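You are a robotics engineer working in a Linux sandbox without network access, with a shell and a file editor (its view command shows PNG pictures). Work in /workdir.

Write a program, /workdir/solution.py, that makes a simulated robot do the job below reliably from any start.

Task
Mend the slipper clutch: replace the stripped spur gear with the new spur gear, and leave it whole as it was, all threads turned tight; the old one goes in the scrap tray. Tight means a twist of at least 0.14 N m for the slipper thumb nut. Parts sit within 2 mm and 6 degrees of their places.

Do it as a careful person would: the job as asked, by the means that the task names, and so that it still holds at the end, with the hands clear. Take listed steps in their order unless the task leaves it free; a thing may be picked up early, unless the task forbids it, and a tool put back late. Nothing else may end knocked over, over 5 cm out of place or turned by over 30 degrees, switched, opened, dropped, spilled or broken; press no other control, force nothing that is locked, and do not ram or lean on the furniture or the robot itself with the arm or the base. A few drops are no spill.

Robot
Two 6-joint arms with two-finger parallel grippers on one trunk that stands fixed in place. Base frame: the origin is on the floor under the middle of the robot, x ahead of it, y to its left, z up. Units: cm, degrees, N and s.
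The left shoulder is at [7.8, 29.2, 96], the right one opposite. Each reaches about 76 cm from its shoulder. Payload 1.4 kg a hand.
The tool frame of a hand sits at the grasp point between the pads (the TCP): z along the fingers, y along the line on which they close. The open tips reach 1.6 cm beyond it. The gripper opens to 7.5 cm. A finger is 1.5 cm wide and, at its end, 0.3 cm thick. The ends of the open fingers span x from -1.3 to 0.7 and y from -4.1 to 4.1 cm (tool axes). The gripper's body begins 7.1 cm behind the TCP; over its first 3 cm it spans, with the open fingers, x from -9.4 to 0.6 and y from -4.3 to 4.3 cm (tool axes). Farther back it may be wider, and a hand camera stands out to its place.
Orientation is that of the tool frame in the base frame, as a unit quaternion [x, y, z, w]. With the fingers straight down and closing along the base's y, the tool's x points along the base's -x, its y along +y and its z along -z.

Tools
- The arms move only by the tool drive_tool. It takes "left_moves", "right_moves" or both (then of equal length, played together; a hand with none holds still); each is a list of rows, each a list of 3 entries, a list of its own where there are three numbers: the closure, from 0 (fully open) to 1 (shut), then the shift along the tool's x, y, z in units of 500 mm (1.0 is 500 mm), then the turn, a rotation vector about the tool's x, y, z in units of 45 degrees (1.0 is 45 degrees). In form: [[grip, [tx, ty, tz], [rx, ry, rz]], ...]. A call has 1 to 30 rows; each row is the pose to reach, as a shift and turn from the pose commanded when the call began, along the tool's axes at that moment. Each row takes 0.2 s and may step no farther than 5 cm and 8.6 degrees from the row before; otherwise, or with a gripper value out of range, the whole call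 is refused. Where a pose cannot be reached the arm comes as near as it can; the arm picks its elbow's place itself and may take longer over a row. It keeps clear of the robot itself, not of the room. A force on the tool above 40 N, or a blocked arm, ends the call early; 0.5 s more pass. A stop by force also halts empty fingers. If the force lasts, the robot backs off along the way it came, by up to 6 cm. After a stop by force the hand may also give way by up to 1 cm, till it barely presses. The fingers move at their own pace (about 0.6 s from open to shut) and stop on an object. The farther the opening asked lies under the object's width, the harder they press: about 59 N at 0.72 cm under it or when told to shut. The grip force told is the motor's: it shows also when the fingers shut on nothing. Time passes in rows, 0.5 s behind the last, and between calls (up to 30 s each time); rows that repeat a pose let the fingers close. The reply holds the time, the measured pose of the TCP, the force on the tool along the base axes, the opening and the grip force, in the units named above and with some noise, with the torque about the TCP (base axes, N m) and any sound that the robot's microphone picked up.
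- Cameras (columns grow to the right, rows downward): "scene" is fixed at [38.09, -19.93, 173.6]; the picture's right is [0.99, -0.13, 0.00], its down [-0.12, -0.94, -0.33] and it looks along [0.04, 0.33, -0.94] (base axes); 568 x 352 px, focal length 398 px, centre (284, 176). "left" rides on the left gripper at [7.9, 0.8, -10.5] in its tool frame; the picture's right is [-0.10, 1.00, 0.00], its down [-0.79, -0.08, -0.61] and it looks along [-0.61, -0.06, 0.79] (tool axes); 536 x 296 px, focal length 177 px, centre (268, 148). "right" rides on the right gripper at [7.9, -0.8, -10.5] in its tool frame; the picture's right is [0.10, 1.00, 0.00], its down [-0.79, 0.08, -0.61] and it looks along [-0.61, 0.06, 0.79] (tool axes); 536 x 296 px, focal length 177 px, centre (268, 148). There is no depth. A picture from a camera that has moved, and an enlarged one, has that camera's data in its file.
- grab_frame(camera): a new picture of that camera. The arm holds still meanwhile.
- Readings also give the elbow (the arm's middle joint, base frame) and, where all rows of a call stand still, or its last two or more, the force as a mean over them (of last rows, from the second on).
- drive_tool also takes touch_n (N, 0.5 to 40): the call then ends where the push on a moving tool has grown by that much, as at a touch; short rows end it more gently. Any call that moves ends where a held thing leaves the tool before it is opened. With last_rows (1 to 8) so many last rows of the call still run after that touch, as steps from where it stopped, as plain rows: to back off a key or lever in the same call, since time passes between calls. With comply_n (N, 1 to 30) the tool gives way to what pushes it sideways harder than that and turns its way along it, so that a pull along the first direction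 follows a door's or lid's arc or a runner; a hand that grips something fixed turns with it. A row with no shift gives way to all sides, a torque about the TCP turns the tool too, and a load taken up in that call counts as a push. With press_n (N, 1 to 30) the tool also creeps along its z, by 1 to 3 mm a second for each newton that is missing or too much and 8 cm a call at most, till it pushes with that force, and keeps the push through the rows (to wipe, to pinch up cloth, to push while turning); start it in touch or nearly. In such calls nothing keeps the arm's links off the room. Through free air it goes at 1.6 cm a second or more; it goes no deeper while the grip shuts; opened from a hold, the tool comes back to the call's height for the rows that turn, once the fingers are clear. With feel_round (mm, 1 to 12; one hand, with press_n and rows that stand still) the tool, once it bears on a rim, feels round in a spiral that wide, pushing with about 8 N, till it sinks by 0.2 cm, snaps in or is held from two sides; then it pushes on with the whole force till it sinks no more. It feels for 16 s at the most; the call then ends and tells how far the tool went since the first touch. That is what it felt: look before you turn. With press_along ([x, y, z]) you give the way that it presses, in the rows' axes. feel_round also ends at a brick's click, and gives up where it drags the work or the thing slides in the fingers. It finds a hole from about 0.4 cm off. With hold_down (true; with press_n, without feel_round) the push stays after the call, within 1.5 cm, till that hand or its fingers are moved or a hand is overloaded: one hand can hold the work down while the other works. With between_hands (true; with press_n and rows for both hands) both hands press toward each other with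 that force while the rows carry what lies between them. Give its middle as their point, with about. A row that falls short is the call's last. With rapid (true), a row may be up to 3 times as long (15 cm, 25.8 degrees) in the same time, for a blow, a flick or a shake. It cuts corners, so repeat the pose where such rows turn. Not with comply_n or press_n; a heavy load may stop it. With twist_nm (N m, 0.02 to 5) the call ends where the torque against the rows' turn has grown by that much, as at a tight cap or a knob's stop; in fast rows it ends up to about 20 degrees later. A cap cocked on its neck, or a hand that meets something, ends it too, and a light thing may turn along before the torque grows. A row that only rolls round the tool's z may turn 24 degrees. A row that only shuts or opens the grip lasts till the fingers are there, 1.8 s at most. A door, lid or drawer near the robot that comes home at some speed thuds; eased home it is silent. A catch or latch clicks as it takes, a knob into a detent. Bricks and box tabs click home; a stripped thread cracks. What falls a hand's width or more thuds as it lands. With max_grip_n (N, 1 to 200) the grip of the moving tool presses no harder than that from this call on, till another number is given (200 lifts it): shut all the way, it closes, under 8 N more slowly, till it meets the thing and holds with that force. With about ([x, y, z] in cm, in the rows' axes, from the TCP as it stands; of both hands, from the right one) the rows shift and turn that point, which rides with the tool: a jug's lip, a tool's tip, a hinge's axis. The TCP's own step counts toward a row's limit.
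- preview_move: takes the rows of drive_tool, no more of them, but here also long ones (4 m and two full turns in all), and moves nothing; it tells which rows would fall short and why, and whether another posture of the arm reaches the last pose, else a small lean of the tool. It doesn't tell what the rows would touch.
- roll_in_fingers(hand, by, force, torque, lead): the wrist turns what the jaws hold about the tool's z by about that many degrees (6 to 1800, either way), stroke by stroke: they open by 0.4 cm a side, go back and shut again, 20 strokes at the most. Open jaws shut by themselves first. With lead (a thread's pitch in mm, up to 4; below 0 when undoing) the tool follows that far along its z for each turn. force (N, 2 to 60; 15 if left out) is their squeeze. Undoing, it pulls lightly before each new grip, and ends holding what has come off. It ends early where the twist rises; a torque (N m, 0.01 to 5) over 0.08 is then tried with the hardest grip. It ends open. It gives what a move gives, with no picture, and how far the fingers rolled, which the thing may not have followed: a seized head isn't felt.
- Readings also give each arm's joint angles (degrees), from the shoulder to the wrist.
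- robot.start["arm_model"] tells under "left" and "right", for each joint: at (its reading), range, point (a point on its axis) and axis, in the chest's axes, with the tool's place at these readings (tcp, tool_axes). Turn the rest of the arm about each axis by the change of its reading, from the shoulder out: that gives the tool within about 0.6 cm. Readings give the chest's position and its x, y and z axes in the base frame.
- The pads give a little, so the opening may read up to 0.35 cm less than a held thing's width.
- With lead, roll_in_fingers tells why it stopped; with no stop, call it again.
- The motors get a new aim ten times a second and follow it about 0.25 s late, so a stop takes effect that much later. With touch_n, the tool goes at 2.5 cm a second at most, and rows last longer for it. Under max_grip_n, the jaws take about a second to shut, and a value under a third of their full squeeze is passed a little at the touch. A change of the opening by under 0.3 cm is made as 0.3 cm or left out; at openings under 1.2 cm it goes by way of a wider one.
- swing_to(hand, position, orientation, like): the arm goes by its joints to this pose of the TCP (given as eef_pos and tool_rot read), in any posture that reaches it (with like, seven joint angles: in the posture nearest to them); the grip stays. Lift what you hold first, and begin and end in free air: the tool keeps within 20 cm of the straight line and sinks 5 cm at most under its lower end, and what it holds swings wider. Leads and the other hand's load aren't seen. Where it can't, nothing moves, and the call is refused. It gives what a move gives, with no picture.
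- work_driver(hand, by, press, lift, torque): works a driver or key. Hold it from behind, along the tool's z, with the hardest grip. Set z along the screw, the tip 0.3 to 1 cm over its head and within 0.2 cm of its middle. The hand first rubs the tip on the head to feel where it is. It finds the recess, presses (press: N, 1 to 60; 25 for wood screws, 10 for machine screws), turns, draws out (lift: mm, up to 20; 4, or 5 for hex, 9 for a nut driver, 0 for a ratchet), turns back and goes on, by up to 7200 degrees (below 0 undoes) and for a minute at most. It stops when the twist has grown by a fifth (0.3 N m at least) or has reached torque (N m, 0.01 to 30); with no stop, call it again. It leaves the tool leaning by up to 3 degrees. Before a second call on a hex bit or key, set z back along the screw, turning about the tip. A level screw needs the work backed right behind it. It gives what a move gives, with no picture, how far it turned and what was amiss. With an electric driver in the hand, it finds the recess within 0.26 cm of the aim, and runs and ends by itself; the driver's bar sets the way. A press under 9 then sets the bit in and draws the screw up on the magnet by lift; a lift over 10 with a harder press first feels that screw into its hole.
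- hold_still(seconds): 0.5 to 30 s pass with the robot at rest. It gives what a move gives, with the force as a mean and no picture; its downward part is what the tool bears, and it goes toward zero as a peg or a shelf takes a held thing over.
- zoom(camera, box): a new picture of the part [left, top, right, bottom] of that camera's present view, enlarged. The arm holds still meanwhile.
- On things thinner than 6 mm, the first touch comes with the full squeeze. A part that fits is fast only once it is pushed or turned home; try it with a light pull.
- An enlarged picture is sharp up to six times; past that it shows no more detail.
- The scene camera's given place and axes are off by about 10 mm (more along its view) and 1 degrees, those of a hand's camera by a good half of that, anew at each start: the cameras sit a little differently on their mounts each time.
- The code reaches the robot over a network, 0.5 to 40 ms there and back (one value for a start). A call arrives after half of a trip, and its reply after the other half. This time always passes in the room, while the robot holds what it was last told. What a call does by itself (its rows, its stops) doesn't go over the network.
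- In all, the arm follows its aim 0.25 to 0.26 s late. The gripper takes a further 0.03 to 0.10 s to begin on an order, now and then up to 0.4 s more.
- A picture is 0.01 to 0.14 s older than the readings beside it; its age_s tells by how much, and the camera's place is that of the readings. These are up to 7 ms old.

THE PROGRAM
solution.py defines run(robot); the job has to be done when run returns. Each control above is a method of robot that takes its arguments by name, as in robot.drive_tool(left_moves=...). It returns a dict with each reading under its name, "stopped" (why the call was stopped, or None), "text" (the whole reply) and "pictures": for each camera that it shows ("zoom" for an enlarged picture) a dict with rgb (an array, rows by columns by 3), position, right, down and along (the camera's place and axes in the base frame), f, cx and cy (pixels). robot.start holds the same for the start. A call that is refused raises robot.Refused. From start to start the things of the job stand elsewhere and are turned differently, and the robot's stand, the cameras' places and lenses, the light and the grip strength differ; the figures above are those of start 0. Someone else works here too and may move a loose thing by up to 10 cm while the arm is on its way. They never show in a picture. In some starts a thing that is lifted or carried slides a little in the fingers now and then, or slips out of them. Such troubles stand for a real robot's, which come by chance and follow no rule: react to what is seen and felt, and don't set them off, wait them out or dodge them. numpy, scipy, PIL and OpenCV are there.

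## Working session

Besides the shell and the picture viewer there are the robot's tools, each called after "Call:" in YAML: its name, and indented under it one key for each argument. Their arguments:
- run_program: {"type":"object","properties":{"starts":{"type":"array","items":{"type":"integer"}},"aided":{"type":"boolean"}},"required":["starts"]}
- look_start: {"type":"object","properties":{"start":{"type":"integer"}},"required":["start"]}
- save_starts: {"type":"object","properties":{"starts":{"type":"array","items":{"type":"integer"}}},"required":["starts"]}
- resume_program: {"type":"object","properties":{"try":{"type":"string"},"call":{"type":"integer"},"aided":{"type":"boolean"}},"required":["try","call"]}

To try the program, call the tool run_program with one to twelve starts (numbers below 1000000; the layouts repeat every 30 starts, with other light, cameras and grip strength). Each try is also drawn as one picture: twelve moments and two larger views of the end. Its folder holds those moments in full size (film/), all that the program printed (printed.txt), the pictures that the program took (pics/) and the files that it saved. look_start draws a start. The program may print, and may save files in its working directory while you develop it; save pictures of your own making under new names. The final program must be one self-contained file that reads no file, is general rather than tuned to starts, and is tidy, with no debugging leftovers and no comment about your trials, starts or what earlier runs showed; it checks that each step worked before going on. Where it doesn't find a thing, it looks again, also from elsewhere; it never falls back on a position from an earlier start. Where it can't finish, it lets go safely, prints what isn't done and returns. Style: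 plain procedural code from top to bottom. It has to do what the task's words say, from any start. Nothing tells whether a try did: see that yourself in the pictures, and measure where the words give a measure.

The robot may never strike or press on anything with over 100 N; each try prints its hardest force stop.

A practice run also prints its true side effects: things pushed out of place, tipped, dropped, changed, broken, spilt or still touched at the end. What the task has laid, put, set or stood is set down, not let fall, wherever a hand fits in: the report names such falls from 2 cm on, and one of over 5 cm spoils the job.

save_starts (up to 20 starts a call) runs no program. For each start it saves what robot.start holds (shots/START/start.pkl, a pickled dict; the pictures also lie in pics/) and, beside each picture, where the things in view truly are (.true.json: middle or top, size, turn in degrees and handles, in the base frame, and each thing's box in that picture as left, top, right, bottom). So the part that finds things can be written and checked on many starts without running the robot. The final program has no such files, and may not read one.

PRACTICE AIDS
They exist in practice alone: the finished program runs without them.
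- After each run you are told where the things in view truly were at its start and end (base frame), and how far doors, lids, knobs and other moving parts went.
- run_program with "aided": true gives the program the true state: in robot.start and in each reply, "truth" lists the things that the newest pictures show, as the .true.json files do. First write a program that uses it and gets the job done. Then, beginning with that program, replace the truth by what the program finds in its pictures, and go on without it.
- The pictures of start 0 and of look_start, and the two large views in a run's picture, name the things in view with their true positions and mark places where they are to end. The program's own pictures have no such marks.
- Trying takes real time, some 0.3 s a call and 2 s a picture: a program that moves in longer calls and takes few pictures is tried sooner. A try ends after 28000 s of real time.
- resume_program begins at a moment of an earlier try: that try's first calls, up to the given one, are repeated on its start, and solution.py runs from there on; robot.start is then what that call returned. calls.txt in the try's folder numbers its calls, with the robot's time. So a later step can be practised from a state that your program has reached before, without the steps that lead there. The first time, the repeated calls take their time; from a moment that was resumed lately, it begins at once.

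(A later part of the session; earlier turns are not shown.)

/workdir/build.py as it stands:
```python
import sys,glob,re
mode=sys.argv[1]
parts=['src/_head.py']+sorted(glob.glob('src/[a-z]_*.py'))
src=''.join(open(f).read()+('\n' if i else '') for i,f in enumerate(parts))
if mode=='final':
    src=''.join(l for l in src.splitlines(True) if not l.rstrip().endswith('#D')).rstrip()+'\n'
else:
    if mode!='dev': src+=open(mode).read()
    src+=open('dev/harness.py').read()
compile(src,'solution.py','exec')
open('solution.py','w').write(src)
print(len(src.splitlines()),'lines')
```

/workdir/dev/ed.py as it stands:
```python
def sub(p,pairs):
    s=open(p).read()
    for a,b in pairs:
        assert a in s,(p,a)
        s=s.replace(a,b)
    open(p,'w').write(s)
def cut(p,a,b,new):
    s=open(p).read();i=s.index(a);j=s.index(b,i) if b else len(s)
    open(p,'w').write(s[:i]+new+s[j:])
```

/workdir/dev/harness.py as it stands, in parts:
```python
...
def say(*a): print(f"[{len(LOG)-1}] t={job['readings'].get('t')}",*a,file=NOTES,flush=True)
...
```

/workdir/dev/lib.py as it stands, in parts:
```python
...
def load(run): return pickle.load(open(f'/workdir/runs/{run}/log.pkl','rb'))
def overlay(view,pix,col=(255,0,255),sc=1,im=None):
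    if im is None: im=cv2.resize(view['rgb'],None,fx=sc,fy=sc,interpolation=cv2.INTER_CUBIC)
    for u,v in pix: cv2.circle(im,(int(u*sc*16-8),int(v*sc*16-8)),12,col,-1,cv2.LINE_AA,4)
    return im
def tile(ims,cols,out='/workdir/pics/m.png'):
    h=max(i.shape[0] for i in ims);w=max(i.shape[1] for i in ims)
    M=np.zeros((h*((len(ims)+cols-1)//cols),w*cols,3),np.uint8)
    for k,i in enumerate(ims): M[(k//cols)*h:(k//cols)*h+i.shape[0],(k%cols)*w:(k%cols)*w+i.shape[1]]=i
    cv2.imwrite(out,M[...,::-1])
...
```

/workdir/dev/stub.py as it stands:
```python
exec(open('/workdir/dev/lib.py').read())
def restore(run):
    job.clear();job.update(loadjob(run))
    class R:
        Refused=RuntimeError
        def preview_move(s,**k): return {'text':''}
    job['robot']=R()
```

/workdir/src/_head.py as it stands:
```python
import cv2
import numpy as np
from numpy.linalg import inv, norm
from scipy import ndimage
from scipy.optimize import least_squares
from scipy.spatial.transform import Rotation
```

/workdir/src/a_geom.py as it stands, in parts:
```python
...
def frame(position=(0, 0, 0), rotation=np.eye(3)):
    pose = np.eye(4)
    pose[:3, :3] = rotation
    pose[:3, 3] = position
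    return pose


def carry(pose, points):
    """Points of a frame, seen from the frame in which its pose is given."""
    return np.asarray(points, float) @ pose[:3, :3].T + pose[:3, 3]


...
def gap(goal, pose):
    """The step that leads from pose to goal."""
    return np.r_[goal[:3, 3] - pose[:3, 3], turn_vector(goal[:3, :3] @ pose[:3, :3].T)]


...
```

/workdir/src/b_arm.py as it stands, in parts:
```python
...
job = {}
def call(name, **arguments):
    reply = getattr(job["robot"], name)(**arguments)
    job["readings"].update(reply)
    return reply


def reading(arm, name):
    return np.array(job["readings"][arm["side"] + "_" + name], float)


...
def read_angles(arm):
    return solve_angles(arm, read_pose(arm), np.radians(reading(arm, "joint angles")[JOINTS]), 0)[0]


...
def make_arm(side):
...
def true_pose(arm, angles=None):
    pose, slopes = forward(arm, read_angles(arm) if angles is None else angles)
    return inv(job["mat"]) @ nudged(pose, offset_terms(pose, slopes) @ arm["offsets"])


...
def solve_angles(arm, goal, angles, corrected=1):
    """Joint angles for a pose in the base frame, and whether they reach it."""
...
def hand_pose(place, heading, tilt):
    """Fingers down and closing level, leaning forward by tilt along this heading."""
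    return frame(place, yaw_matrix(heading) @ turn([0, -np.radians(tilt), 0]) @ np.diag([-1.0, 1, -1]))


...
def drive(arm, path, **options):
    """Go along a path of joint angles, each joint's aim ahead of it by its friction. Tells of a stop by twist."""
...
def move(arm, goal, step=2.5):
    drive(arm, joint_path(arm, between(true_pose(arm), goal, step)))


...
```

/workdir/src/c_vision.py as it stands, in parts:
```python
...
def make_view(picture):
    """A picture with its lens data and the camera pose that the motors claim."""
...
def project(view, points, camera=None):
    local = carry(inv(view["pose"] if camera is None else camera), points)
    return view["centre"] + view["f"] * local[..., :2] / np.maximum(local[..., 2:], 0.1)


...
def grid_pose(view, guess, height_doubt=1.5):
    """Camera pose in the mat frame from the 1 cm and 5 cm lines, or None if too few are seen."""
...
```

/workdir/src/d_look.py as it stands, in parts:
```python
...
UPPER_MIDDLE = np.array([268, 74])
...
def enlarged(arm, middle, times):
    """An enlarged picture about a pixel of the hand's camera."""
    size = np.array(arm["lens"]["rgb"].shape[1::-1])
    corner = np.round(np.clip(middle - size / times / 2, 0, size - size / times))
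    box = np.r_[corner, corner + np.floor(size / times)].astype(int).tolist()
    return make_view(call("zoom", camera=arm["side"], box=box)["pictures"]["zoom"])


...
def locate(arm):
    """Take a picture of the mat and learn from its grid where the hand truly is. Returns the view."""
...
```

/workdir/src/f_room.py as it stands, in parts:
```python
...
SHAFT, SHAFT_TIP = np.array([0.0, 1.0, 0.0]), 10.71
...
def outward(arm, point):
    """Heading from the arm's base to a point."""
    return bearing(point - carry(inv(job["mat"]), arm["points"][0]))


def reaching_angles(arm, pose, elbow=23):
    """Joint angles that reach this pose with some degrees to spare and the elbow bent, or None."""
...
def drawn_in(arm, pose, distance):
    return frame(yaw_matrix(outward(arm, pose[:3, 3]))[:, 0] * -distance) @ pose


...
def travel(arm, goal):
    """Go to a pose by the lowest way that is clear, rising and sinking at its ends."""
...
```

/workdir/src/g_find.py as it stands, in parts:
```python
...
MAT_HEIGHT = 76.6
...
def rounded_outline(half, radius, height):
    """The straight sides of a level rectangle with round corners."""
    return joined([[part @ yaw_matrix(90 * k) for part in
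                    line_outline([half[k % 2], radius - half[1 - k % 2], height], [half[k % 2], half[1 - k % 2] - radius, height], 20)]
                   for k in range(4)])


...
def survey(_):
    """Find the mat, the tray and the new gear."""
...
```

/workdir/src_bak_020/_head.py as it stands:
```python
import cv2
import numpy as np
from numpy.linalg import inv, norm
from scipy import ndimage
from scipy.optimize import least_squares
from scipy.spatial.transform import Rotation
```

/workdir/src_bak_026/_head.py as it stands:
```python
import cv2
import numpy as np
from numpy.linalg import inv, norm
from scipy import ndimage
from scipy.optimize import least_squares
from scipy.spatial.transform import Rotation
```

```bash
cd /workdir && grep -A22 'put on the new gear' runs/027_start14/notes.txt | cut -c1-200; cat > /tmp/t.py <<'EOF'
exec(open('/workdir/dev/stub.py').read())
run='027_start14';restore(run);L=load(run)
for n in range(196,206):
    r=L[n][2]
    print(n,L[n][0],len(L[n][1].get('left_moves',[])),r.get('left_eef_pos'),r.get('left_joint angles'),r.get('right_eef_pos'))
print(L[201][2]['text'][:900]);print(L[202][2]['text'][:300])
for m in job['moves'][-11:-8]:
    print(np.degrees(np.array(m[1])[::3]).round(1),m[4])
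EOF
python3 /tmp/t.py
```

```text
[187] t=339.0 ===== put on the new gear
[189] t=341.0 travel 7 0.23 0.23
[191] t=346.0 locate left [ 0.141  0.342 -0.051 -0.112  0.18   0.124]
[192] t=346.0 loose new gear [  8.098 -13.077  -0.099] 36.5 0.92 <new gear [8.06, -13.29, 0.3] y80 t36>
[194] t=351.0 approach 0 [-0.084 -0.007 -0.193]
[195] t=352.1 closed new gear 5.13 <new gear [8.2, -13.44, 0.3] y75 t36>
[196] t=352.1 locate left [-0.053 -0.085 -0.074  0.042  0.152 -0.102]
[199] t=354.0 hold new gear [0.236 0.    2.067] slid 0.155 tipped 1.7 0.9 [  8.086 -12.845   2.577] <new gear [8.13, -13.36, 2.9] y75 t36>
[201] t=355.7 STOPPED left hand out of reach, approached as far as the arm can
[201] t=355.7 SETBACK the left arm was stopped: left hand out of reach, approached as far as the arm can <new gear [8.2, -13.29, 5.0] y75 t36>
[203] t=356.5 STOPPED left hand out of reach, approached as far as the arm can
[203] t=356.5 SETBACK the left arm was stopped: left hand out of reach, approached as far as the arm can <new gear [8.2, -13.29, 5.0] y75 t36>
[205] t=357.3 STOPPED left hand out of reach, approached as far as the arm can
[205] t=357.3 SETBACK the left arm was stopped: left hand out of reach, approached as far as the arm can <new gear [8.2, -13.29, 5.0] y75 t36>
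[207] t=358.1 STOPPED left hand out of reach, approached as far as the arm can
[207] t=358.1 SETBACK the left arm was stopped: left hand out of reach, approached as far as the arm can <new gear [8.2, -13.29, 5.0] y75 t36>
[209] t=359.0 STOPPED left hand out of reach, approached as far as the arm can
[209] t=359.0 SETBACK the left arm was stopped: left hand out of reach, approached as far as the arm can <new gear [8.2, -13.29, 5.0] y75 t36>
[211] t=360.0 STOPPED left hand out of reach, approached as far as the arm can
[211] t=360.0 SETBACK the left arm was stopped: left hand out of reach, approached as far as the arm can <tray [14.99, 2.97, 1.2] y-45 t0>
[213] t=361.1 STOPPED left hand out of reach, approached as far as the arm can
[213] t=361.1 SETBACK the left arm was stopped: left hand out of reach, approached as far as the arm can <tray [14.99, 2.97, 1.2] y-45 t0>
[215] t=362.1 STOPPED left hand out of reach, approached as far as the arm can
196 zoom 0 None None None
197 zoom 0 None None None
198 drive_tool 6 [36.74, -12.53, 80.81] [63.9, 65.6, 0.0, 47.6, 54.1, 116.3, -22.2] [24.43, -30.2, 101.08]
199 zoom 0 None None None
200 preview_move 2 None None None
201 drive_tool 21 [36.81, -12.48, 82.91] [63.7, 65.0, 0.0, 43.9, 58.7, 116.1, -22.2] [24.43, -30.2, 101.08]
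202 preview_move 2 None None None
203 drive_tool 17 [36.81, -12.48, 82.91] [63.7, 65.0, 0.0, 43.9, 58.7, 116.1, -22.2] [24.43, -30.2, 101.08]
204 preview_move 2 None None None
205 drive_tool 17 [36.82, -12.48, 82.92] [63.7, 65.0, 0.0, 43.9, 58.7, 116.1, -22.2] [24.43, -30.2, 101.08]
t: 355.7
left_eef_pos: [36.81, -12.48, 82.91]
left_tool_rot: [0.642, 0.726, 0.172, 0.178]
left_wrist_force: [0.5, -1.7, -2.2]
left_torque: [-0.07, -0.06, 0.04]
left_gripper_width: 5.13
left_gripper_force: 40.2
left_joint angles: [63.7, 65.0, 0.0, 43.9, 58.7, 116.1, -22.2]
left_elbow: [17.5, 6.8, 107.09]
left hand out of reach, approached as far as the arm can: row 4 (row 4: the arm would meet the other arm; short by 0.3 cm and 0.0 degrees)
right_eef_pos: [24.43, -30.2, 101.08]
right_tool_rot: [0.001, 1.0, -0.005, 0.001]
right_wrist_force: [0.3, -0.6, -0.1]
right_torque: [0.05, -0.01, -0.02]
right_gripper_width: 7.5
right_gripper_force: 0.1
right_joint angles: [-0.1, -9.3, 0.0, 106.0, 83.1, 90.6, 0.0]
right_elbow: [3.71, -30.0, 122.1]
left joints allow a turn about the tool's z of: [90.0, 0.0]
chest position: [0.0, -0.0, 96.01]
chest axes: [[1.0, 0.0, 0.0], [0.0, 1.0, 0.0], [0.0, 0.0, 1.0
every row is in reach
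[[ 64.1  67.5  50.1  49.3 116.4 -22.1]
 [ 64.1  66.2  49.2  51.5 116.4 -22.1]
 [ 64.1  65.1  47.9  53.9 116.4 -22.1]] None
[[ 63.9  65.9  47.1  54.4 116.4 -22. ]
 [ 63.9  64.7  44.3  58.4 116.4 -22.1]
 [ 60.8  60.4  48.3  57.6 113.2 -19.8]
 [ 54.3  51.7  58.   54.6 106.2 -14.9]
 [ 47.8  43.   67.7  51.5  99.3  -9.9]
 [ 41.3  34.3  77.3  48.4  92.3  -5. ]
 [ 36.1  27.3  85.1  45.9  86.7  -1. ]
 [ 36.1  27.3  85.1  45.9  86.7  -1. ]] left hand out of reach, approached as far as the arm can
[[ 63.7  65.1  43.7  58.7 116.  -22.2]
 [ 58.5  58.   51.5  56.3 110.5 -18.2]
 [ 52.   49.2  61.2  53.3 103.7 -13.2]
 [ 45.6  40.3  70.9  50.3  96.8  -8.3]
 [ 39.1  31.5  80.5  47.3  89.9  -3.3]
 [ 36.1  27.3  85.1  45.9  86.7  -1. ]] left hand out of reach, approached as far as the arm can
```

View /workdir/runs/027_start14/film.png

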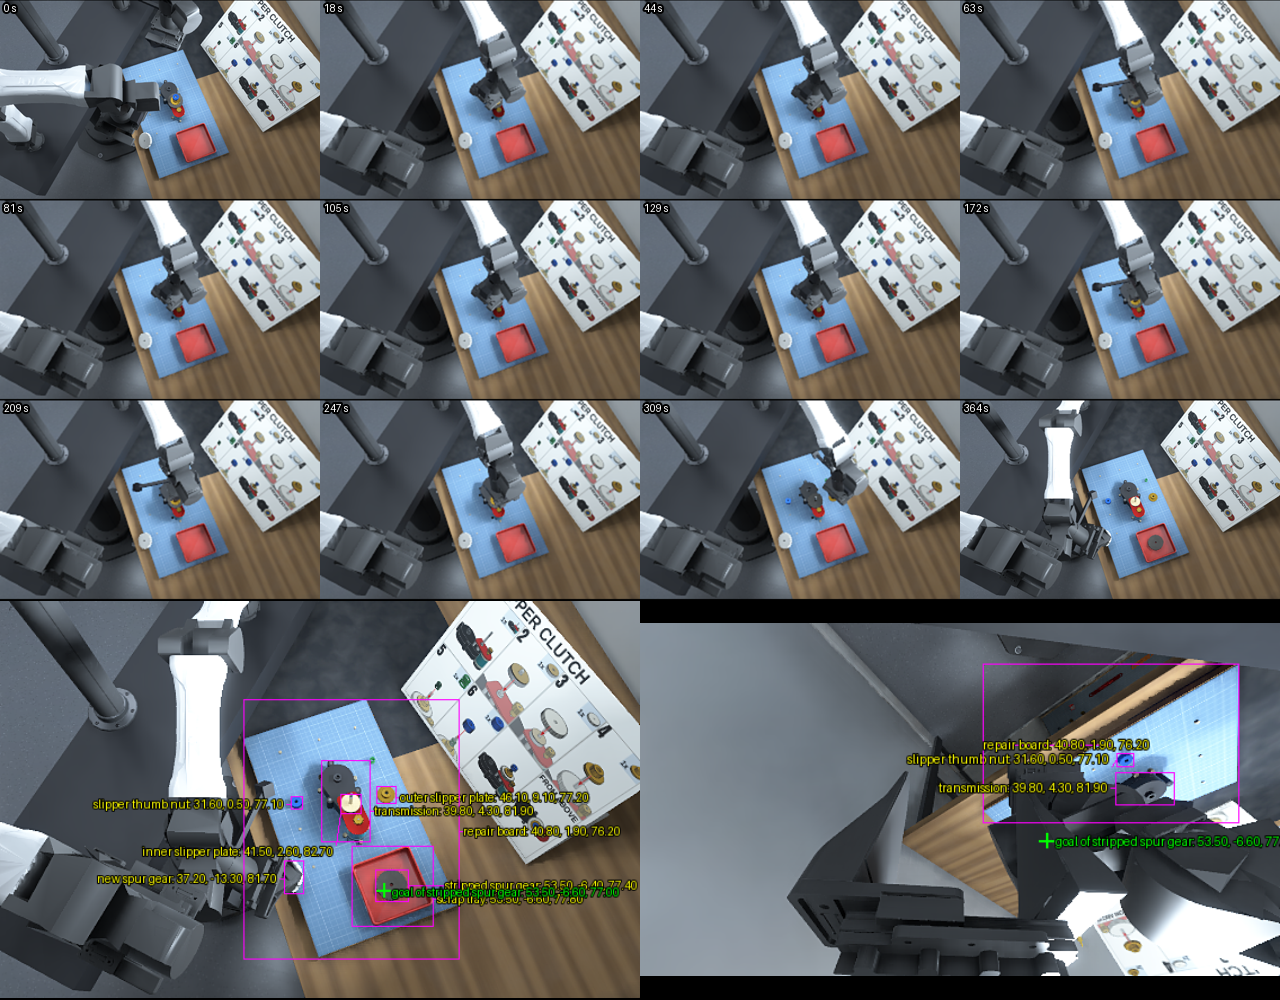

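```bash
cd /workdir && grep -A34 'put the stripped' runs/027_start7/notes.txt | cut -c1-170; echo; grep -B4 -A8 SETBACK runs/027_start11/notes.txt | cut -c1-150; grep -E 'down (plate|spring)' -A2 runs/027_start1[12]/notes.txt | cut -c1-190; grep -B4 -A8 SETBACK runs/027_start12/notes.txt | cut -c1-150
```

```text
[168] t=321.9 ===== put the stripped gear in the scrap tray
[170] t=323.4 travel 7 0.53 0.53
[172] t=328.2 locate left [ 0.809  0.792  0.298  0.341 -0.608  0.281]
[173] t=328.2 on shaft shaft [-0.029  0.949  0.   ] 0.75 <shaft [0.07, 0.92, 6.1] y-47 t0>
[173] t=328.2 on shaft old gear [-0.019  0.96   6.5  ] 0.64 <old gear [0.07, 0.92, 6.9] y-47 t0>
[175] t=333.2 approach 0 [-0.054  0.04  -0.064]
[176] t=334.4 closed old gear 5.12 <old gear [0.07, 0.92, 6.9] y-48 t1>
[177] t=334.4 locate left [ 0.078  0.039  0.018 -0.081  0.063 -0.076]
[178] t=334.4 grip fit [ 0.001  0.007 -0.   ] 0.6542553191489362
[180] t=337.6 hold old gear [0.363 0.    1.998] slid 0.016 tipped 0.6 0.7 [-0.14   0.987 11.785] <old gear [-0.07, 0.92, 12.2] y-48 t1>
[183] t=344.4 locate left [-0.653 -0.294 -0.393 -0.292  0.656 -0.032]
[184] t=344.4 tray [15.395  3.288 -0.948] 0.59 0.97 0.79 <tray [14.99, 2.97, 1.2] y-45 t0>
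[184] t=344.4 tray [15.124  2.96   0.549] 0.51 0.84 0.73 <tray [14.99, 2.97, 1.2] y-45 t0>
[184] t=344.4 SETBACK the left arm cannot reach where it has to go <old gear [13.51, 2.05, 4.4] y-42 t1>
[187] t=348.7 locate left [-0.364 -0.162 -1.182 -1.021  1.745 -0.008]
[188] t=348.7 tray [14.425  2.811 -2.131] 0.46 0.92 0.73 <tray [14.99, 2.97, 1.2] y-45 t0>
[188] t=348.7 tray [15.552  2.971  0.095] 0.31 0.89 0.79 <tray [14.99, 2.97, 1.2] y-45 t0>
[191] t=352.7 locate left None
[192] t=352.7 tray [11.524  1.646 -0.83 ] 0.19 1.0 0.78 <tray [14.99, 2.97, 1.2] y-45 t0>
[192] t=352.7 tray [14.317  2.692 -4.904] 0.25 0.49 0.61 <tray [14.99, 2.97, 1.2] y-45 t0>
[196] t=359.0 locate left [ 0.062  0.285  0.531  1.019 -1.526 -0.037]
[200] t=362.4 locate left [ 0.262 -0.288 -0.144 -0.117 -0.238 -0.412]
[201] t=362.4 tray [14.681  2.854  1.74 ] 0.85 0.96 0.82 <tray [14.99, 2.97, 1.2] y-45 t0>
[201] t=362.4 tray [14.593  2.774  0.5  ] 0.88 0.95 0.81 <tray [14.99, 2.97, 1.2] y-45 t0>
[203] t=368.7 locate left [ 0.052  0.453  0.623  0.168 -0.53   0.317]
[204] t=368.7 hold old gear [0.363 0.    1.998] slid 0.019 tipped 0.6 0.68 [14.096  2.876  4.149] <old gear [13.86, 2.69, 4.2] y-41 t1>
[205] t=371.9 down old gear [13.962  2.254  0.452] [13.706  2.311  0.4  ] <old gear [14.07, 2.33, 0.8] y-42 t1>
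[209] t=375.1 locate left [ 0.493 -0.035  0.808  0.702 -0.988 -0.08 ]
[210] t=375.1 loose old gear [14.05   2.351  0.4  ] 0.0 0.67 <old gear [14.07, 2.33, 0.8] y-42 t0>
[210] t=375.1 ===== put on the new gear
[215] t=384.8 locate left [-0.89  -0.015 -0.454 -0.5    1.417  0.139]
[216] t=384.8 loose new gear [ -2.886 -10.499  -0.   ] 0.0 1.0 <new gear [-2.9, -10.54, 0.4] y113 t0>
[218] t=388.5 approach 0 [ 0.081  0.105 -0.055]
[219] t=389.6 closed new gear 5.22 <new gear [-2.9, -10.54, 0.4] y113 t0>
[220] t=389.6 locate left [-0.001 -0.009  0.023 -0.064  0.126 -0.097]

[237] t=396.6 on shaft new gear [0.026 0.987 6.501] 0.94 <new gear [0.07, 1.06, 6.9] y81 t0>
[237] t=396.6 ===== put the outer plate back
[241] t=402.1 locate left [ 0.006  0.012  0.088  0.18  -0.024 -0.037]
[242] t=402.1 loose plate [-1.752  8.693 -0.001] 0.0 0.08 <plate [3.68, 5.66, 0.6] y-29 t0>
[242] t=402.1 SETBACK the plate is not where it was <plate [3.68, 5.66, 0.6] y-29 t0>
[244] t=403.5 travel 10 0.24 0.24
[246] t=407.9 locate left [-0.007  0.138  0.028 -0.245 -0.044  0.093]
[247] t=407.9 tray [14.766  2.898  1.427] 0.79 0.96 0.65 <tray [15.06, 3.04, 1.2] y-45 t0>
[247] t=407.9 tray [14.743  2.796 -0.277] 0.82 0.94 0.64 <tray [15.06, 3.04, 1.2] y-45 t0>
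[250] t=411.4 locate left [ 0.066 -0.141  0.058  0.06  -0.001 -0.214]
[251] t=411.4 tray [16.086  3.022  3.935] 0.61 1.0 0.64 <tray [15.06, 3.04, 1.2] y-45 t0>
[251] t=411.4 tray [14.543  2.93   3.102] 0.75 0.83 0.58 <tray [15.06, 3.04, 1.2] y-45 t0>
[252] t=411.4 loose plate [ 3.759  5.645 -0.   ] 0.0 0.66 <plate [3.68, 5.66, 0.6] y-29 t0>
runs/027_start11/notes.txt:[141] t=292.2 down spring [-5.486 -7.491 -0.053] [-5.5 -7.5  0. ] <spring [-5.52, -7.64, 0.7] y-46 t0>
runs/027_start11/notes.txt-[145] t=295.3 locate left [ 0.008 -0.136 -0.044 -0.019  0.105 -0.255]
runs/027_start11/notes.txt-[146] t=295.3 loose spring [-5.468 -7.647  0.   ] 0.0 0.71 <spring [-5.52, -7.64, 0.6] y-46 t0>
--
runs/027_start11/notes.txt:[166] t=321.8 down plate [-1.044  9.202 -0.042] [-1.  9.  0.] <plate [-0.99, 9.05, 0.6] y-35 t0>
runs/027_start11/notes.txt-[170] t=324.9 locate left [ 0.038 -0.178 -0.078  0.042  0.14  -0.178]
runs/027_start11/notes.txt-[171] t=324.9 loose plate [-0.966  9.014 -0.001] 0.0 0.78 <plate [-0.99, 9.05, 0.6] y-35 t0>
--
runs/027_start12/notes.txt:[135] t=280.3 down spring [-5.482 -7.412 -0.066] [-5.5 -7.5  0. ] <spring [-5.59, -7.42, 0.6] y-51 t0>
runs/027_start12/notes.txt-[139] t=283.8 locate left [-0.026 -0.071 -0.049 -0.102  0.11  -0.07 ]
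runs/027_start12/notes.txt-[140] t=283.8 loose spring [-5.503 -7.437 -0.   ] 0.0 0.76 <spring [-5.44, -7.42, 0.6] y-51 t0>
--
runs/027_start12/notes.txt:[157] t=306.5 down plate [-0.971  9.127 -0.021] [-1.  9.  0.] <plate [-0.99, 9.05, 0.6] y-34 t1>
runs/027_start12/notes.txt-[161] t=310.2 locate left [ 0.05  -0.151 -0.065 -0.044  0.09  -0.188]
runs/027_start12/notes.txt-[162] t=310.2 loose plate [-0.962  9.047 -0.001] 0.0 0.79 <plate [-0.99, 9.05, 0.6] y-34 t0>
[253] t=408.7 on shaft plate [0.035 0.995 7.301] 0.68 <plate [0.07, 1.06, 7.9] y-44 t0>
[253] t=408.7 ===== put the spring back
[257] t=415.0 locate left [-0.029  0.193  0.058  0.048  0.053  0.284]
[258] t=415.0 loose spring [-5.67  -7.555 -0.   ] 0.0 0.05 
[258] t=415.0 SETBACK the spring is not where it was 
[260] t=417.1 travel 0 0.72 0.72
[262] t=420.4 locate left [ 0.041  0.008 -0.066 -0.095  0.037 -0.022]
[263] t=420.4 tray [14.876  2.795  0.554] 0.79 0.94 0.64 <tray [15.06, 3.04, 1.2] y-45 t0>
[263] t=420.4 tray [14.828  2.773  0.123] 0.82 0.93 0.64 <tray [15.06, 3.04, 1.2] y-45 t0>
[266] t=424.0 locate left [ 0.131 -0.152  0.038  0.118 -0.167 -0.321]
[267] t=424.0 tray [14.78   2.889  2.269] 0.65 0.87 0.61 <tray [15.06, 3.04, 1.2] y-45 t0>
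[267] t=424.0 tray [14.551  2.857  2.752] 0.73 0.81 0.6 <tray [15.06, 3.04, 1.2] y-45 t0>
[268] t=424.0 loose spring [-12.142  -5.976   0.   ] 0.0 0.78 <spring [-12.16, -5.94, 0.6] y-67 t0>
```

```bash
cd /workdir && cat > /tmp/t.py <<'EOF'
exec(open('/workdir/dev/stub.py').read())
run='027_start7';restore(run);L=load(run)
for n in range(180,212):
    r=L[n][2]
    T=[t for t in r.get('truth',[]) if 'centre' in t and ('stripped' in t['name'] or 'scrap' in t['name'])]
    print(n,L[n][0],len(L[n][1].get('left_moves',[])),r.get('t'),r.get('left_eef_pos'),r.get('left_joint angles'),r.get('left_wrist_force'),[(t['centre'],t['tilt']) for t in T],[p.get('age_s') for p in r.get('pictures',{}).values()])
ims=[]
for n in (184,188,192):
    view=make_view(list(L[n][2]['pictures'].values())[0]);view.update(job['views'][n])
    ims.append(overlay(view,project(view,carry(frame([15,3,0]),rounded_outline([5.5,5.5],.8,2.4)[0])),(0,255,0)))
for n in (183,187,191):
    ims.append(list(L[n][2]['pictures'].values())[0]['rgb'][...,:3])
tile(ims,3)
EOF
python3 /tmp/t.py
```

```text
180 zoom 0 None None None None [([52.0, 20.3, 88.8], 1), ([64.1, 11.1, 77.8], 0)] [0.037]
181 preview_move 2 None None None None [([52.0, 20.3, 88.8], 1), ([64.1, 11.1, 77.8], 0)] []
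182 drive_tool 27 344.4 [62.66, 11.3, 82.51] [19.0, 75.1, 0.0, 21.6, 56.2, 95.5, 11.4] [2.5, -0.3, 1.9] [([62.6, 11.5, 81.3], 1), ([64.1, 11.1, 77.8], 0)] []
183 zoom 0 None None None None [([62.5, 11.5, 81.2], 1), ([64.1, 11.1, 77.8], 0)] [0.024]
184 grab_frame 0 None None None None [([62.4, 11.5, 81.0], 1), ([64.1, 11.1, 77.8], 0)] [0.014]
185 preview_move 2 None None None None [([62.4, 11.5, 81.0], 1), ([64.1, 11.1, 77.8], 0)] []
186 drive_tool 13 348.7 [63.78, 10.94, 81.5] [19.3, 63.4, 0.0, 50.0, 31.3, 96.8, 11.0] [-6.9, 3.0, -2.7] [([63.4, 11.3, 79.3], 7), ([64.1, 11.1, 77.8], 0)] []
187 zoom 0 None None None None [([63.5, 11.2, 79.4], 7), ([64.1, 11.1, 77.8], 0)] [0.031]
188 grab_frame 0 None None None None [([63.8, 11.1, 79.8], 7), ([64.1, 11.1, 77.8], 0)] [0.031]
189 preview_move 2 None None None None [([64.6, 10.8, 80.9], 9), ([64.1, 11.1, 77.8], 0)] []
190 drive_tool 13 352.7 [62.38, 11.53, 81.74] [18.8, 76.7, 0.0, 19.8, 57.6, 95.2, 11.1] [5.7, -3.2, -1.9] [([64.1, 10.8, 83.1], 4), ([64.1, 11.1, 77.8], 0)] []
191 zoom 0 None None None None [([64.1, 10.8, 83.1], 4), ([64.1, 11.1, 77.8], 0)] [0.045]
192 grab_frame 0 None None None None [([63.9, 10.8, 82.9], 3), ([64.1, 11.1, 77.8], 0)] [0.025]
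193 drive_tool 1 353.8 [62.27, 11.58, 81.53] [18.8, 76.8, 0.0, 20.1, 57.6, 95.2, 11.1] [4.1, -1.9, -1.0] [([61.9, 11.5, 80.1], 1), ([64.1, 11.1, 77.8], 0)] []
194 preview_move 2 None None None None [([61.9, 11.5, 80.1], 1), ([64.1, 11.1, 77.8], 0)] []
195 drive_tool 23 359.0 [42.13, 15.72, 96.06] [21.5, 19.5, 0.0, 85.5, 57.9, 90.4, 2.4] [-2.3, 1.8, -4.2] [([42.6, 15.2, 94.7], 10), ([64.1, 11.1, 77.8], 0)] []
196 zoom 0 None None None None [([42.6, 15.2, 94.7], 10), ([64.1, 11.1, 77.8], 0)] [0.036]
197 grab_frame 0 None None None None [([42.6, 15.2, 94.7], 10), ([64.1, 11.1, 77.8], 0)] [0.036]
198 preview_move 2 None None None None [([42.6, 15.2, 94.7], 10), ([64.1, 11.1, 77.8], 0)] []
199 drive_tool 13 362.4 [39.1, 30.32, 96.27] [-0.4, 6.8, 0.0, 100.7, 55.5, 91.3, 3.6] [3.2, -0.1, 0.3] [([39.6, 30.3, 95.1], 10), ([64.1, 11.1, 77.8], 0)] []
200 zoom 0 None None None None [([39.6, 30.3, 95.1], 10), ([64.1, 11.1, 77.8], 0)] [0.025]
201 grab_frame 0 None None None None [([39.6, 30.3, 95.1], 10), ([64.1, 11.1, 77.8], 0)] [0.035]
202 drive_tool 27 368.7 [63.19, 11.55, 82.2] [18.6, 74.3, 0.0, 24.3, 53.2, 95.5, 11.3] [3.5, -0.4, 1.6] [([63.4, 11.7, 81.1], 2), ([64.1, 11.1, 77.8], 0)] []
203 zoom 0 None None None None [([63.3, 11.7, 81.0], 2), ([64.1, 11.1, 77.8], 0)] [0.046]
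204 zoom 0 None None None None [([63.1, 11.7, 80.8], 1), ([64.1, 11.1, 77.8], 0)] [0.036]
205 drive_tool 12 371.9 [62.61, 11.21, 78.54] [19.0, 74.4, 0.0, 32.0, 46.7, 95.3, 11.4] [-0.9, 0.9, 0.8] [([63.0, 11.3, 77.4], 1), ([64.1, 11.1, 77.8], 0)] []
206 drive_tool 1 372.6 [62.69, 11.24, 78.56] [19.0, 74.2, 0.0, 32.4, 46.3, 95.4, 11.4] [-8.4, 3.0, -1.1] [([63.0, 11.3, 77.4], 1), ([64.1, 11.1, 77.8], 0)] []
207 drive_tool 1 373.6 [62.73, 11.2, 78.69] [19.0, 74.6, 0.0, 31.2, 47.0, 95.4, 11.4] [-1.7, 0.7, 0.7] [([63.0, 11.3, 77.4], 0), ([64.1, 11.1, 77.8], 0)] []
208 drive_tool 5 375.1 [62.46, 11.55, 79.83] [18.7, 77.7, 0.0, 22.1, 54.7, 95.2, 11.2] [5.6, -2.2, -2.1] [([63.0, 11.3, 77.4], 0), ([64.1, 11.1, 77.8], 0)] []
209 zoom 0 None None None None [([63.0, 11.3, 77.4], 0), ([64.1, 11.1, 77.8], 0)] [0.043]
210 zoom 0 None None None None [([63.0, 11.3, 77.4], 0), ([64.1, 11.1, 77.8], 0)] [0.043]
211 preview_move 2 None None None None [([63.0, 11.3, 77.4], 0), ([64.1, 11.1, 77.8], 0)] []
```

View /workdir/pics/m.png

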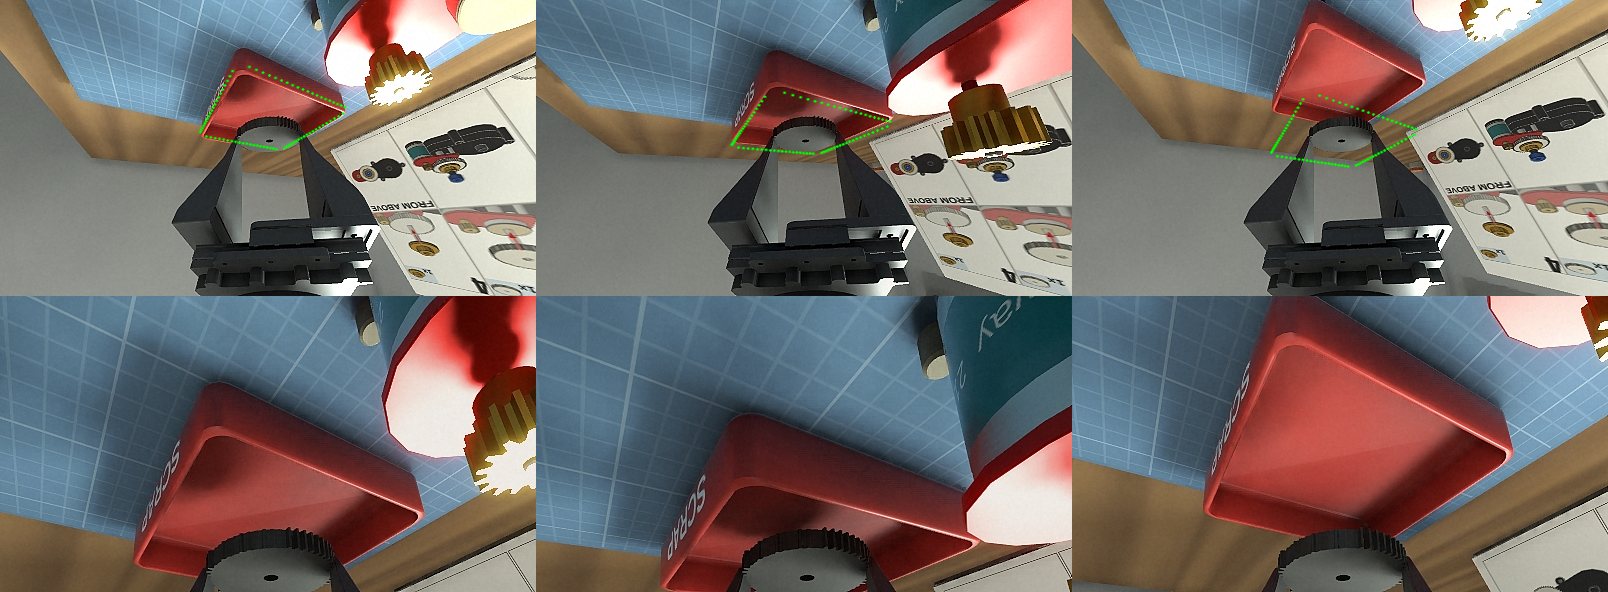

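```bash
cd /workdir && cat > /tmp/t.py <<'EOF'
exec(open('/workdir/dev/stub.py').read())
for run in ['027_start7','027_start2','027_start5','027_start0']:
    restore(run);L=load(run);arm=job['left']
    eye0=inv(frame(L[0][2]['left_eef_pos'],Rotation.from_quat(L[0][2]['left_tool_rot']).as_matrix()))@arm['lens']['claimed']
    out=[]
    for n in range(1,len(L)):
        r=L[n][2]
        if 'left_eef_pos' in r: last=r;ln=n
        for p in r.get('pictures',{}).values():
            if L[n][0] in('zoom','grab_frame'):
                ax=np.array([p['right'],p['down'],p['along']]).T;u,_,vt=np.linalg.svd(ax)
                tool=frame(p['position'],u@vt)@inv(eye0)
                d=gap(tool,frame(last['left_eef_pos'],Rotation.from_quat(last['left_tool_rot']).as_matrix()))
                out.append(norm(d[:3]))
                if norm(d[:3])>0.12: print(run,n,ln,d[:3],np.degrees(d[3:]),last['left_joint angles'][3],len(L[ln][1].get('left_moves',[])))
    print(run,np.percentile(out,[50,90,97]))
r=L[186][2];print(r.keys(),L[187][2].keys(),L[187][2]['text'])
EOF
python3 /tmp/t.py
```

```text
027_start7 184 182 [-0.146  0.072 -0.225] [0.204 0.312 0.13 ] 21.6 27
027_start7 192 190 [ 0.074 -0.036  0.094] [-0.056 -0.209  0.127] 19.8 13
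027_start7 204 202 [-0.151  0.032 -0.205] [0.08  0.321 0.071] 24.3 27
027_start7 210 208 [ 0.176 -0.052  0.278] [-0.046 -0.445  0.13 ] 22.1 5
027_start7 [0.031 0.06  0.122]
027_start2 [0.035 0.047 0.051]
027_start5 [0.032 0.048 0.055]
027_start0 259 257 [ 0.079  0.077 -0.163] [0.126 0.177 0.089] 85.7 6
027_start0 [0.03  0.052 0.079]
dict_keys(['stopped', 'text', 't', 'left_eef_pos', 'left_tool_rot', 'left_wrist_force', 'left_torque', 'left_gripper_width', 'left_gripper_force', 'left_joint angles', 'left_elbow', 'right_eef_pos', 'right_tool_rot', 'right_wrist_force', 'right_torque', 'right_gripper_width', 'right_gripper_force', 'right_joint angles', 'right_elbow', "left joints allow a turn about the tool's z of", 'chest position', 'chest axes', 'truth', 'pictures']) dict_keys(['stopped', 'text', 't', 'left_eef_pos', 'left_tool_rot', 'left_wrist_force', 'left_torque', 'left_gripper_width', 'left_gripper_force', 'left_joint angles', 'left_elbow', 'right_eef_pos', 'right_tool_rot', 'right_wrist_force', 'right_torque', 'right_gripper_width', 'right_gripper_force', 'right_joint angles', 'right_elbow', "left joints allow a turn about the tool's z of", 'chest position', 'chest axes', 'truth', 'pictures']) t: 348.3
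left_eef_pos: [56.35, 3.63, 79.53]
left_tool_rot: [0.05, 0.975, -0.011, 0.215]
left_wrist_force: [-11.2, 6.2, 0.0]
left_torque: [-0.05, -0.09, -0.04]
left_gripper_width: 5.22
left_gripper_force: 41.3
left_joint angles: [28.8, 66.2, 0.0, 45.3, 45.4, 99.4, 21.0]
left_elbow: [28.91, 17.4, 106.6]
right_eef_pos: [24.48, -30.15, 101.01]
right_tool_rot: [0.001, 1.0, 0.0, 0.001]
right_wrist_force: [-0.2, 0.4, 0.4]
right_torque: [0.01, -0.02, -0.01]
right_gripper_width: 7.5
right_gripper_force: 0.1
right_joint angles: [-0.4, -9.2, 0.0, 106.1, 82.9, 90.0, -0.2]
right_elbow: [3.8, -29.99, 122.11]
left joints allow a turn about the tool's z of: [140.0, -90.0]
chest position: [-0.01, 0.02, 95.99]
chest axes: [[1.0, 0.0, 0.0], [0.0, 1.0, 0.0], [0.0, 0.0, 1.0]]
```

```bash
cd /workdir && cat > dev/exp_s.py <<'EOF'

def run(robot):
    import time
    job.update({"robot": robot, "readings": dict(robot.start), "mat": frame([0, 0, MAT_HEIGHT]), "lying": {},
                "shaft": SHAFT, "stack": ["old gear", "plate", "spring", "nut"], "nut loose": False, "undone": 0,
                "working": "left", "dropped": None})
    job.update(left=make_arm("left"), right=make_arm("right"))
    survey(None)
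    R=job['right']
    for h in (-40,-80):
        move(R,inv(job['mat'])@hand_pose([7.8+20*np.cos(np.radians(h)),-29.2+20*np.sin(np.radians(h)),104],h,0))
        say(reading(R,'joint angles'))
    move(R,inv(job['mat'])@hand_pose([7.8+36*np.cos(np.radians(-70)),-29.2+36*np.sin(np.radians(-70)),112],-70,60))
    call('grab_frame',camera='right');call('grab_frame',camera='scene')
    arm=job['left']
    def series(tag):
        out=[]
        for k in range(7):
            view=enlarged(arm,UPPER_MIDDLE,2)
            out.append(view)
            time.sleep(0.25)
        res=[]
        ps=[grid_pose(v,true_pose(arm)@arm['eye'],3.0) for v in out]
        say(tag,np.degrees(read_angles(arm))[1:4],[None if p is None or ps[-1] is None else round(float(p[2,3]-ps[-1][2,3]),2) for p in ps],[None if p is None or ps[-1] is None else round(float(np.degrees(norm(gap(p,ps[-1])[3:]))),1) for p in ps],[round(float(v['claimed'][2,3]-out[-1]['claimed'][2,3]),2) for v in out])
    P=hand_pose([8,-3,19],outward(arm,np.array([8,-3,0])),20)
    q=reaching_angles(arm,P);say(np.degrees(q))
    travel(arm,P);locate(arm)
    def post(j3):
        # same tool height, hand tilt 20, elbow at j3
        for d in np.arange(-20,25,0.1):
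            a=reaching_angles(arm,drawn_in(arm,P,d),10)
            if a is not None and np.degrees(a[2])>=j3: return a
    Q={j:post(j) for j in (22,36,50,80)}
    def go(j,rate):
        q0=read_angles(arm);n=int(np.degrees(np.abs(Q[j]-q0)).max()/rate)+1
        sh=np.cumsum([0.4]+[1]*n+[0.4]);drive(arm,[q0]+[q0+s*(Q[j]-q0) for s in sh/sh[-1]])
    for j,rate in ((50,3),(80,3),(50,3),(22,3),(50,3),(22,1.2),(50,1.2),(36,3)):
        go(j,rate);series((j,rate))
EOF
python3 build.py dev/exp_s.py
```

```text
1901 lines
```

Call:
run_program:
  starts: [7]

```text
start 7: the program ran to its end; ended at 13 s after 14 calls; force stops 0; side effects: none; picture: runs/028_start7/film.png
truly, at the start (base frame, cm): inner slipper plate middle [52.1, 20.3, 82.7], turned -45.0 degrees; new spur gear middle [41.9, 14.2, 77.0], turned 113.0 degrees; outer slipper plate middle [52.1, 20.3, 84.5], turned -45.0 degrees; slipper thumb nut middle [52.1, 20.3, 86.9], turned -45.0 degrees; stripped spur gear middle [52.1, 20.3, 83.5], turned -45.0 degrees; scrap tray top [64.1, 11.1, 77.0], turned -45.0 degrees; transmission middle [50.4, 22.0, 81.9], turned -45.0 degrees; repair board middle [51.4, 19.6, 76.2], turned -45.0 degrees
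truly, at the end (base frame, cm): inner slipper plate middle [52.1, 20.3, 82.7], turned -45.0 degrees; new spur gear middle [41.9, 14.2, 77.0], turned 113.0 degrees; outer slipper plate middle [52.1, 20.3, 84.5], turned -45.0 degrees; slipper thumb nut middle [52.1, 20.3, 86.9], turned -45.0 degrees; stripped spur gear middle [52.1, 20.3, 83.5], turned -45.0 degrees; scrap tray top [64.1, 11.1, 77.0], turned -45.0 degrees; transmission middle [50.4, 22.0, 81.9], turned -45.0 degrees; repair board middle [51.4, 19.6, 76.2], turned -45.0 degrees; scrap tray middle [64.1, 11.1, 77.8], turned -45.0 degrees; slipper leaflet middle [74.8, 40.5, 88.3], turned -42.0 degrees
EXC ath(arm, between(true_pose(arm), goal, step)))
    ~~~~~^^^^^^^^^^^^^^^^^^^^^^^^^^^^^^^^^^^^^^^^^^^^^^^^^^^^^^^^^^^
  File "solution.py", line 239, in drive
    raise RuntimeError("the %s arm cannot reach where it has to go" % arm["side"])
RuntimeError: the right arm cannot reach where it has to go
```

```bash
cd /workdir && tail -20 runs/028*/notes.txt | cut -c1-160; cat > /tmp/t.py <<'EOF'
exec(open('/workdir/dev/stub.py').read())
restore('028_start7');R=job['right']
print(np.degrees(R['limits']),R['points'][0],R['axes'][0])
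for r in (17,20,24):
  for h in (-30,-60,-80):
    for z in (101,104):
        p=inv(job['mat'])@hand_pose([7.8+r*np.cos(np.radians(h)),-29.2+r*np.sin(np.radians(h)),z],h,0)
        a,ok=solve_angles(R,job['mat']@p,np.radians([-h,0,100,80,90,0]));print(r,h,z,ok,np.degrees(a).round(0))
EOF
python3 /tmp/t.py
```

```text
[6] t=8.2 eye left [ 0.832 -0.098 -0.638 -0.004  0.     0.003] 0.9928571428571429
[8] t=8.2 mat [52.447 21.945 76.6  ] -42.42589387245177 0.3706597222222222
[12] t=12.6 locate left [-1.502  0.187  0.016  0.341  0.082 -0.18 ]
[13] t=12.6 tray [14.806  2.901  0.582] 0.92 0.97 0.84 
[14] t=12.6 loose new gear [ -2.903 -10.486  -0.   ] 0.0 1.0 
Traceback (most recent call last):
  File "solution.py", line 1884, in run
    try: _run(Rec(robot))
         ~~~~^^^^^^^^^^^^
  File "solution.py", line 1837, in run
    move(R,inv(job['mat'])@hand_pose([7.8+20*np.cos(np.radians(h)),-29.2+20*np.sin(np.radians(h)),104],h,0))
    ~~~~^^^^^^^^^^^^^^^^^^^^^^^^^^^^^^^^^^^^^^^^^^^^^^^^^^^^^^^^^^^^^^^^^^^^^^^^^^^^^^^^^^^^^^^^^^^^^^^^^^^^
  File "solution.py", line 251, in move
    drive(arm, joint_path(arm, between(true_pose(arm), goal, step)))
    ~~~~~^^^^^^^^^^^^^^^^^^^^^^^^^^^^^^^^^^^^^^^^^^^^^^^^^^^^^^^^^^^
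  File "solution.py", line 239, in drive
    raise RuntimeError("the %s arm cannot reach where it has to go" % arm["side"])
RuntimeError: the right arm cannot reach where it has to go
[[-148.  -88.    2.  -88.    2. -118.]
 [ 173.  118.  175.   88.  178.  118.]] [  6.   -30.01  91.92] [0. 0. 1.]
17 -30 101 True [-26. -10. 107.  83.  90.   4.]
17 -30 104 True [-26.  -9.  99.  90.  90.   4.]
17 -60 101 True [-55. -12. 108.  83.  90.   5.]
17 -60 104 True [-55. -10. 100.  90.  90.   5.]
17 -80 101 True [-75. -13. 109.  84.  90.   5.]
17 -80 104 True [-75. -12. 101.  90.  90.   5.]
20 -30 101 True [-26.  -3. 101.  82.  90.   4.]
20 -30 104 True [-26.  -2.  93.  89.  90.   4.]
20 -60 101 True [-55.  -5. 103.  82.  90.   5.]
20 -60 104 True [-55.  -4.  95.  89.  90.   5.]
20 -80 101 True [-75.  -7. 104.  83.  90.   5.]
20 -80 104 True [-75.  -6.  96.  89.  90.   5.]
24 -30 101 True [-27.   5.  92.  82.  90.   3.]
24 -30 104 True [-27.   7.  84.  90.  90.   3.]
24 -60 101 True [-56.   3.  94.  82.  90.   4.]
24 -60 104 True [-56.   5.  86.  89.  90.   4.]
24 -80 101 True [-76.   2.  96.  82.  90.   4.]
24 -80 104 True [-76.   3.  88.  89.  90.   4.]
```

```bash
cd /workdir && python3 - <<'EOF'
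exec(open('/workdir/dev/ed.py').read())
sub('dev/exp_s.py',[("np.sin(np.radians(h)),104],h,0))","np.sin(np.radians(h)),101],h,10))")])
EOF
python3 build.py dev/exp_s.py
```

```text
1901 lines
```

Call:
run_program:
  starts: [7]

```text
start 7: the program ran to its end; ended at 21 s after 19 calls; force stops 0; side effects: none; picture: runs/029_start7/film.png
truly, at the start (base frame, cm): inner slipper plate middle [52.1, 20.3, 82.7], turned -45.0 degrees; new spur gear middle [41.9, 14.2, 77.0], turned 113.0 degrees; outer slipper plate middle [52.1, 20.3, 84.5], turned -45.0 degrees; slipper thumb nut middle [52.1, 20.3, 86.9], turned -45.0 degrees; stripped spur gear middle [52.1, 20.3, 83.5], turned -45.0 degrees; scrap tray top [64.1, 11.1, 77.0], turned -45.0 degrees; transmission middle [50.4, 22.0, 81.9], turned -45.0 degrees; repair board middle [51.4, 19.6, 76.2], turned -45.0 degrees
truly, at the end (base frame, cm): inner slipper plate middle [52.1, 20.3, 82.7], turned -45.0 degrees; new spur gear middle [41.9, 14.2, 77.0], turned 113.0 degrees; outer slipper plate middle [52.1, 20.3, 84.5], turned -45.0 degrees; slipper thumb nut middle [52.1, 20.3, 86.9], turned -45.0 degrees; stripped spur gear middle [52.1, 20.3, 83.5], turned -45.0 degrees; scrap tray top [64.1, 11.1, 77.0], turned -45.0 degrees; transmission middle [50.4, 22.0, 81.9], turned -45.0 degrees; repair board middle [51.4, 19.6, 76.2], turned -45.0 degrees; scrap tray middle [64.1, 11.1, 77.8], turned -45.0 degrees; slipper leaflet middle [74.8, 40.5, 88.3], turned -42.0 degrees
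EXC n run
    try: _run(Rec(robot))
         ~~~~^^^^^^^^^^^^
  File "solution.py", line 1852, in run
    q=reaching_angles(arm,P);say(np.degrees(q))
                                 ~~~~~~~~~~^^^
TypeError: loop of ufunc does not support argument 0 of type NoneType which has no callable degrees method
```

```bash
cd /workdir && python3 - <<'EOF'
exec(open('/workdir/dev/ed.py').read())
sub('dev/exp_s.py',[("P=hand_pose([8,-3,19],outward(arm,np.array([8,-3,0])),20)","P=hand_pose([0,-5,17],outward(arm,np.array([0,-5,0])),25)")])
exec(open('/workdir/dev/stub.py').read())
restore('029_start7');arm=job['left'];P=hand_pose([0,-5,17],outward(arm,np.array([0,-5,0])),25)
for d in (-14,-12,-10,-5,0,10):
    a=reaching_angles(arm,drawn_in(arm,P,d),10);print(d,None if a is None else np.degrees(a),drawn_in(arm,P,d)[:3,3])
L=load('029_start7');tile([list(L[n][2]['pictures'].values())[0]['rgb'][...,:3] for n in (18,19)],2)
EOF
python3 build.py dev/exp_s.py
```

```text
-14 None [12.429  1.444 17.   ]
-12 None [10.653  0.524 17.   ]
-10 [18.498 64.237 18.093 76.815 90.343  3.696] [ 8.878 -0.397 17.   ]
-5 [18.302 41.241 59.985 57.654 90.242  3.524] [ 4.439 -2.699 17.   ]
0 [18.031 28.464 80.091 50.122 90.117  3.281] [ 0. -5. 17.]
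10 [ 17.213   6.623 108.515  43.142  89.76    2.541] [-8.878 -9.603 17.   ]
1901 lines
```

View /workdir/pics/m.png

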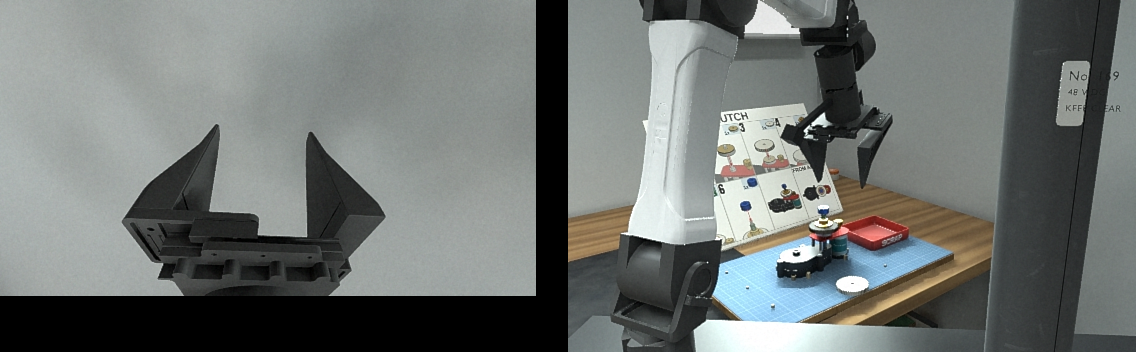

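Call:
run_program:
  starts: [7]

```text
start 7: the program ran to its end; ended at 74 s after 85 calls; force stops 0; side effects: none; picture: runs/030_start7/film.png
truly, at the start (base frame, cm): inner slipper plate middle [52.1, 20.3, 82.7], turned -45.0 degrees; new spur gear middle [41.9, 14.2, 77.0], turned 113.0 degrees; outer slipper plate middle [52.1, 20.3, 84.5], turned -45.0 degrees; slipper thumb nut middle [52.1, 20.3, 86.9], turned -45.0 degrees; stripped spur gear middle [52.1, 20.3, 83.5], turned -45.0 degrees; scrap tray top [64.1, 11.1, 77.0], turned -45.0 degrees; transmission middle [50.4, 22.0, 81.9], turned -45.0 degrees; repair board middle [51.4, 19.6, 76.2], turned -45.0 degrees
truly, at the end (base frame, cm): inner slipper plate middle [52.1, 20.3, 82.7], turned -45.0 degrees; new spur gear middle [41.9, 14.2, 77.0], turned 113.0 degrees; outer slipper plate middle [52.1, 20.3, 84.5], turned -45.0 degrees; slipper spring middle [52.1, 20.3, 85.7], turned -45.0 degrees; slipper thumb nut middle [52.1, 20.3, 86.9], turned -45.0 degrees; stripped spur gear middle [52.1, 20.3, 83.5], turned -45.0 degrees; scrap tray top [64.1, 11.1, 77.0], turned -45.0 degrees; transmission middle [50.4, 22.0, 81.9], turned -45.0 degrees; scrap tray middle [64.1, 11.1, 77.8], turned -45.0 degrees; repair board middle [51.4, 19.6, 76.2], turned -45.0 degrees; slipper leaflet middle [74.8, 40.5, 88.3], turned -42.0 degrees
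```

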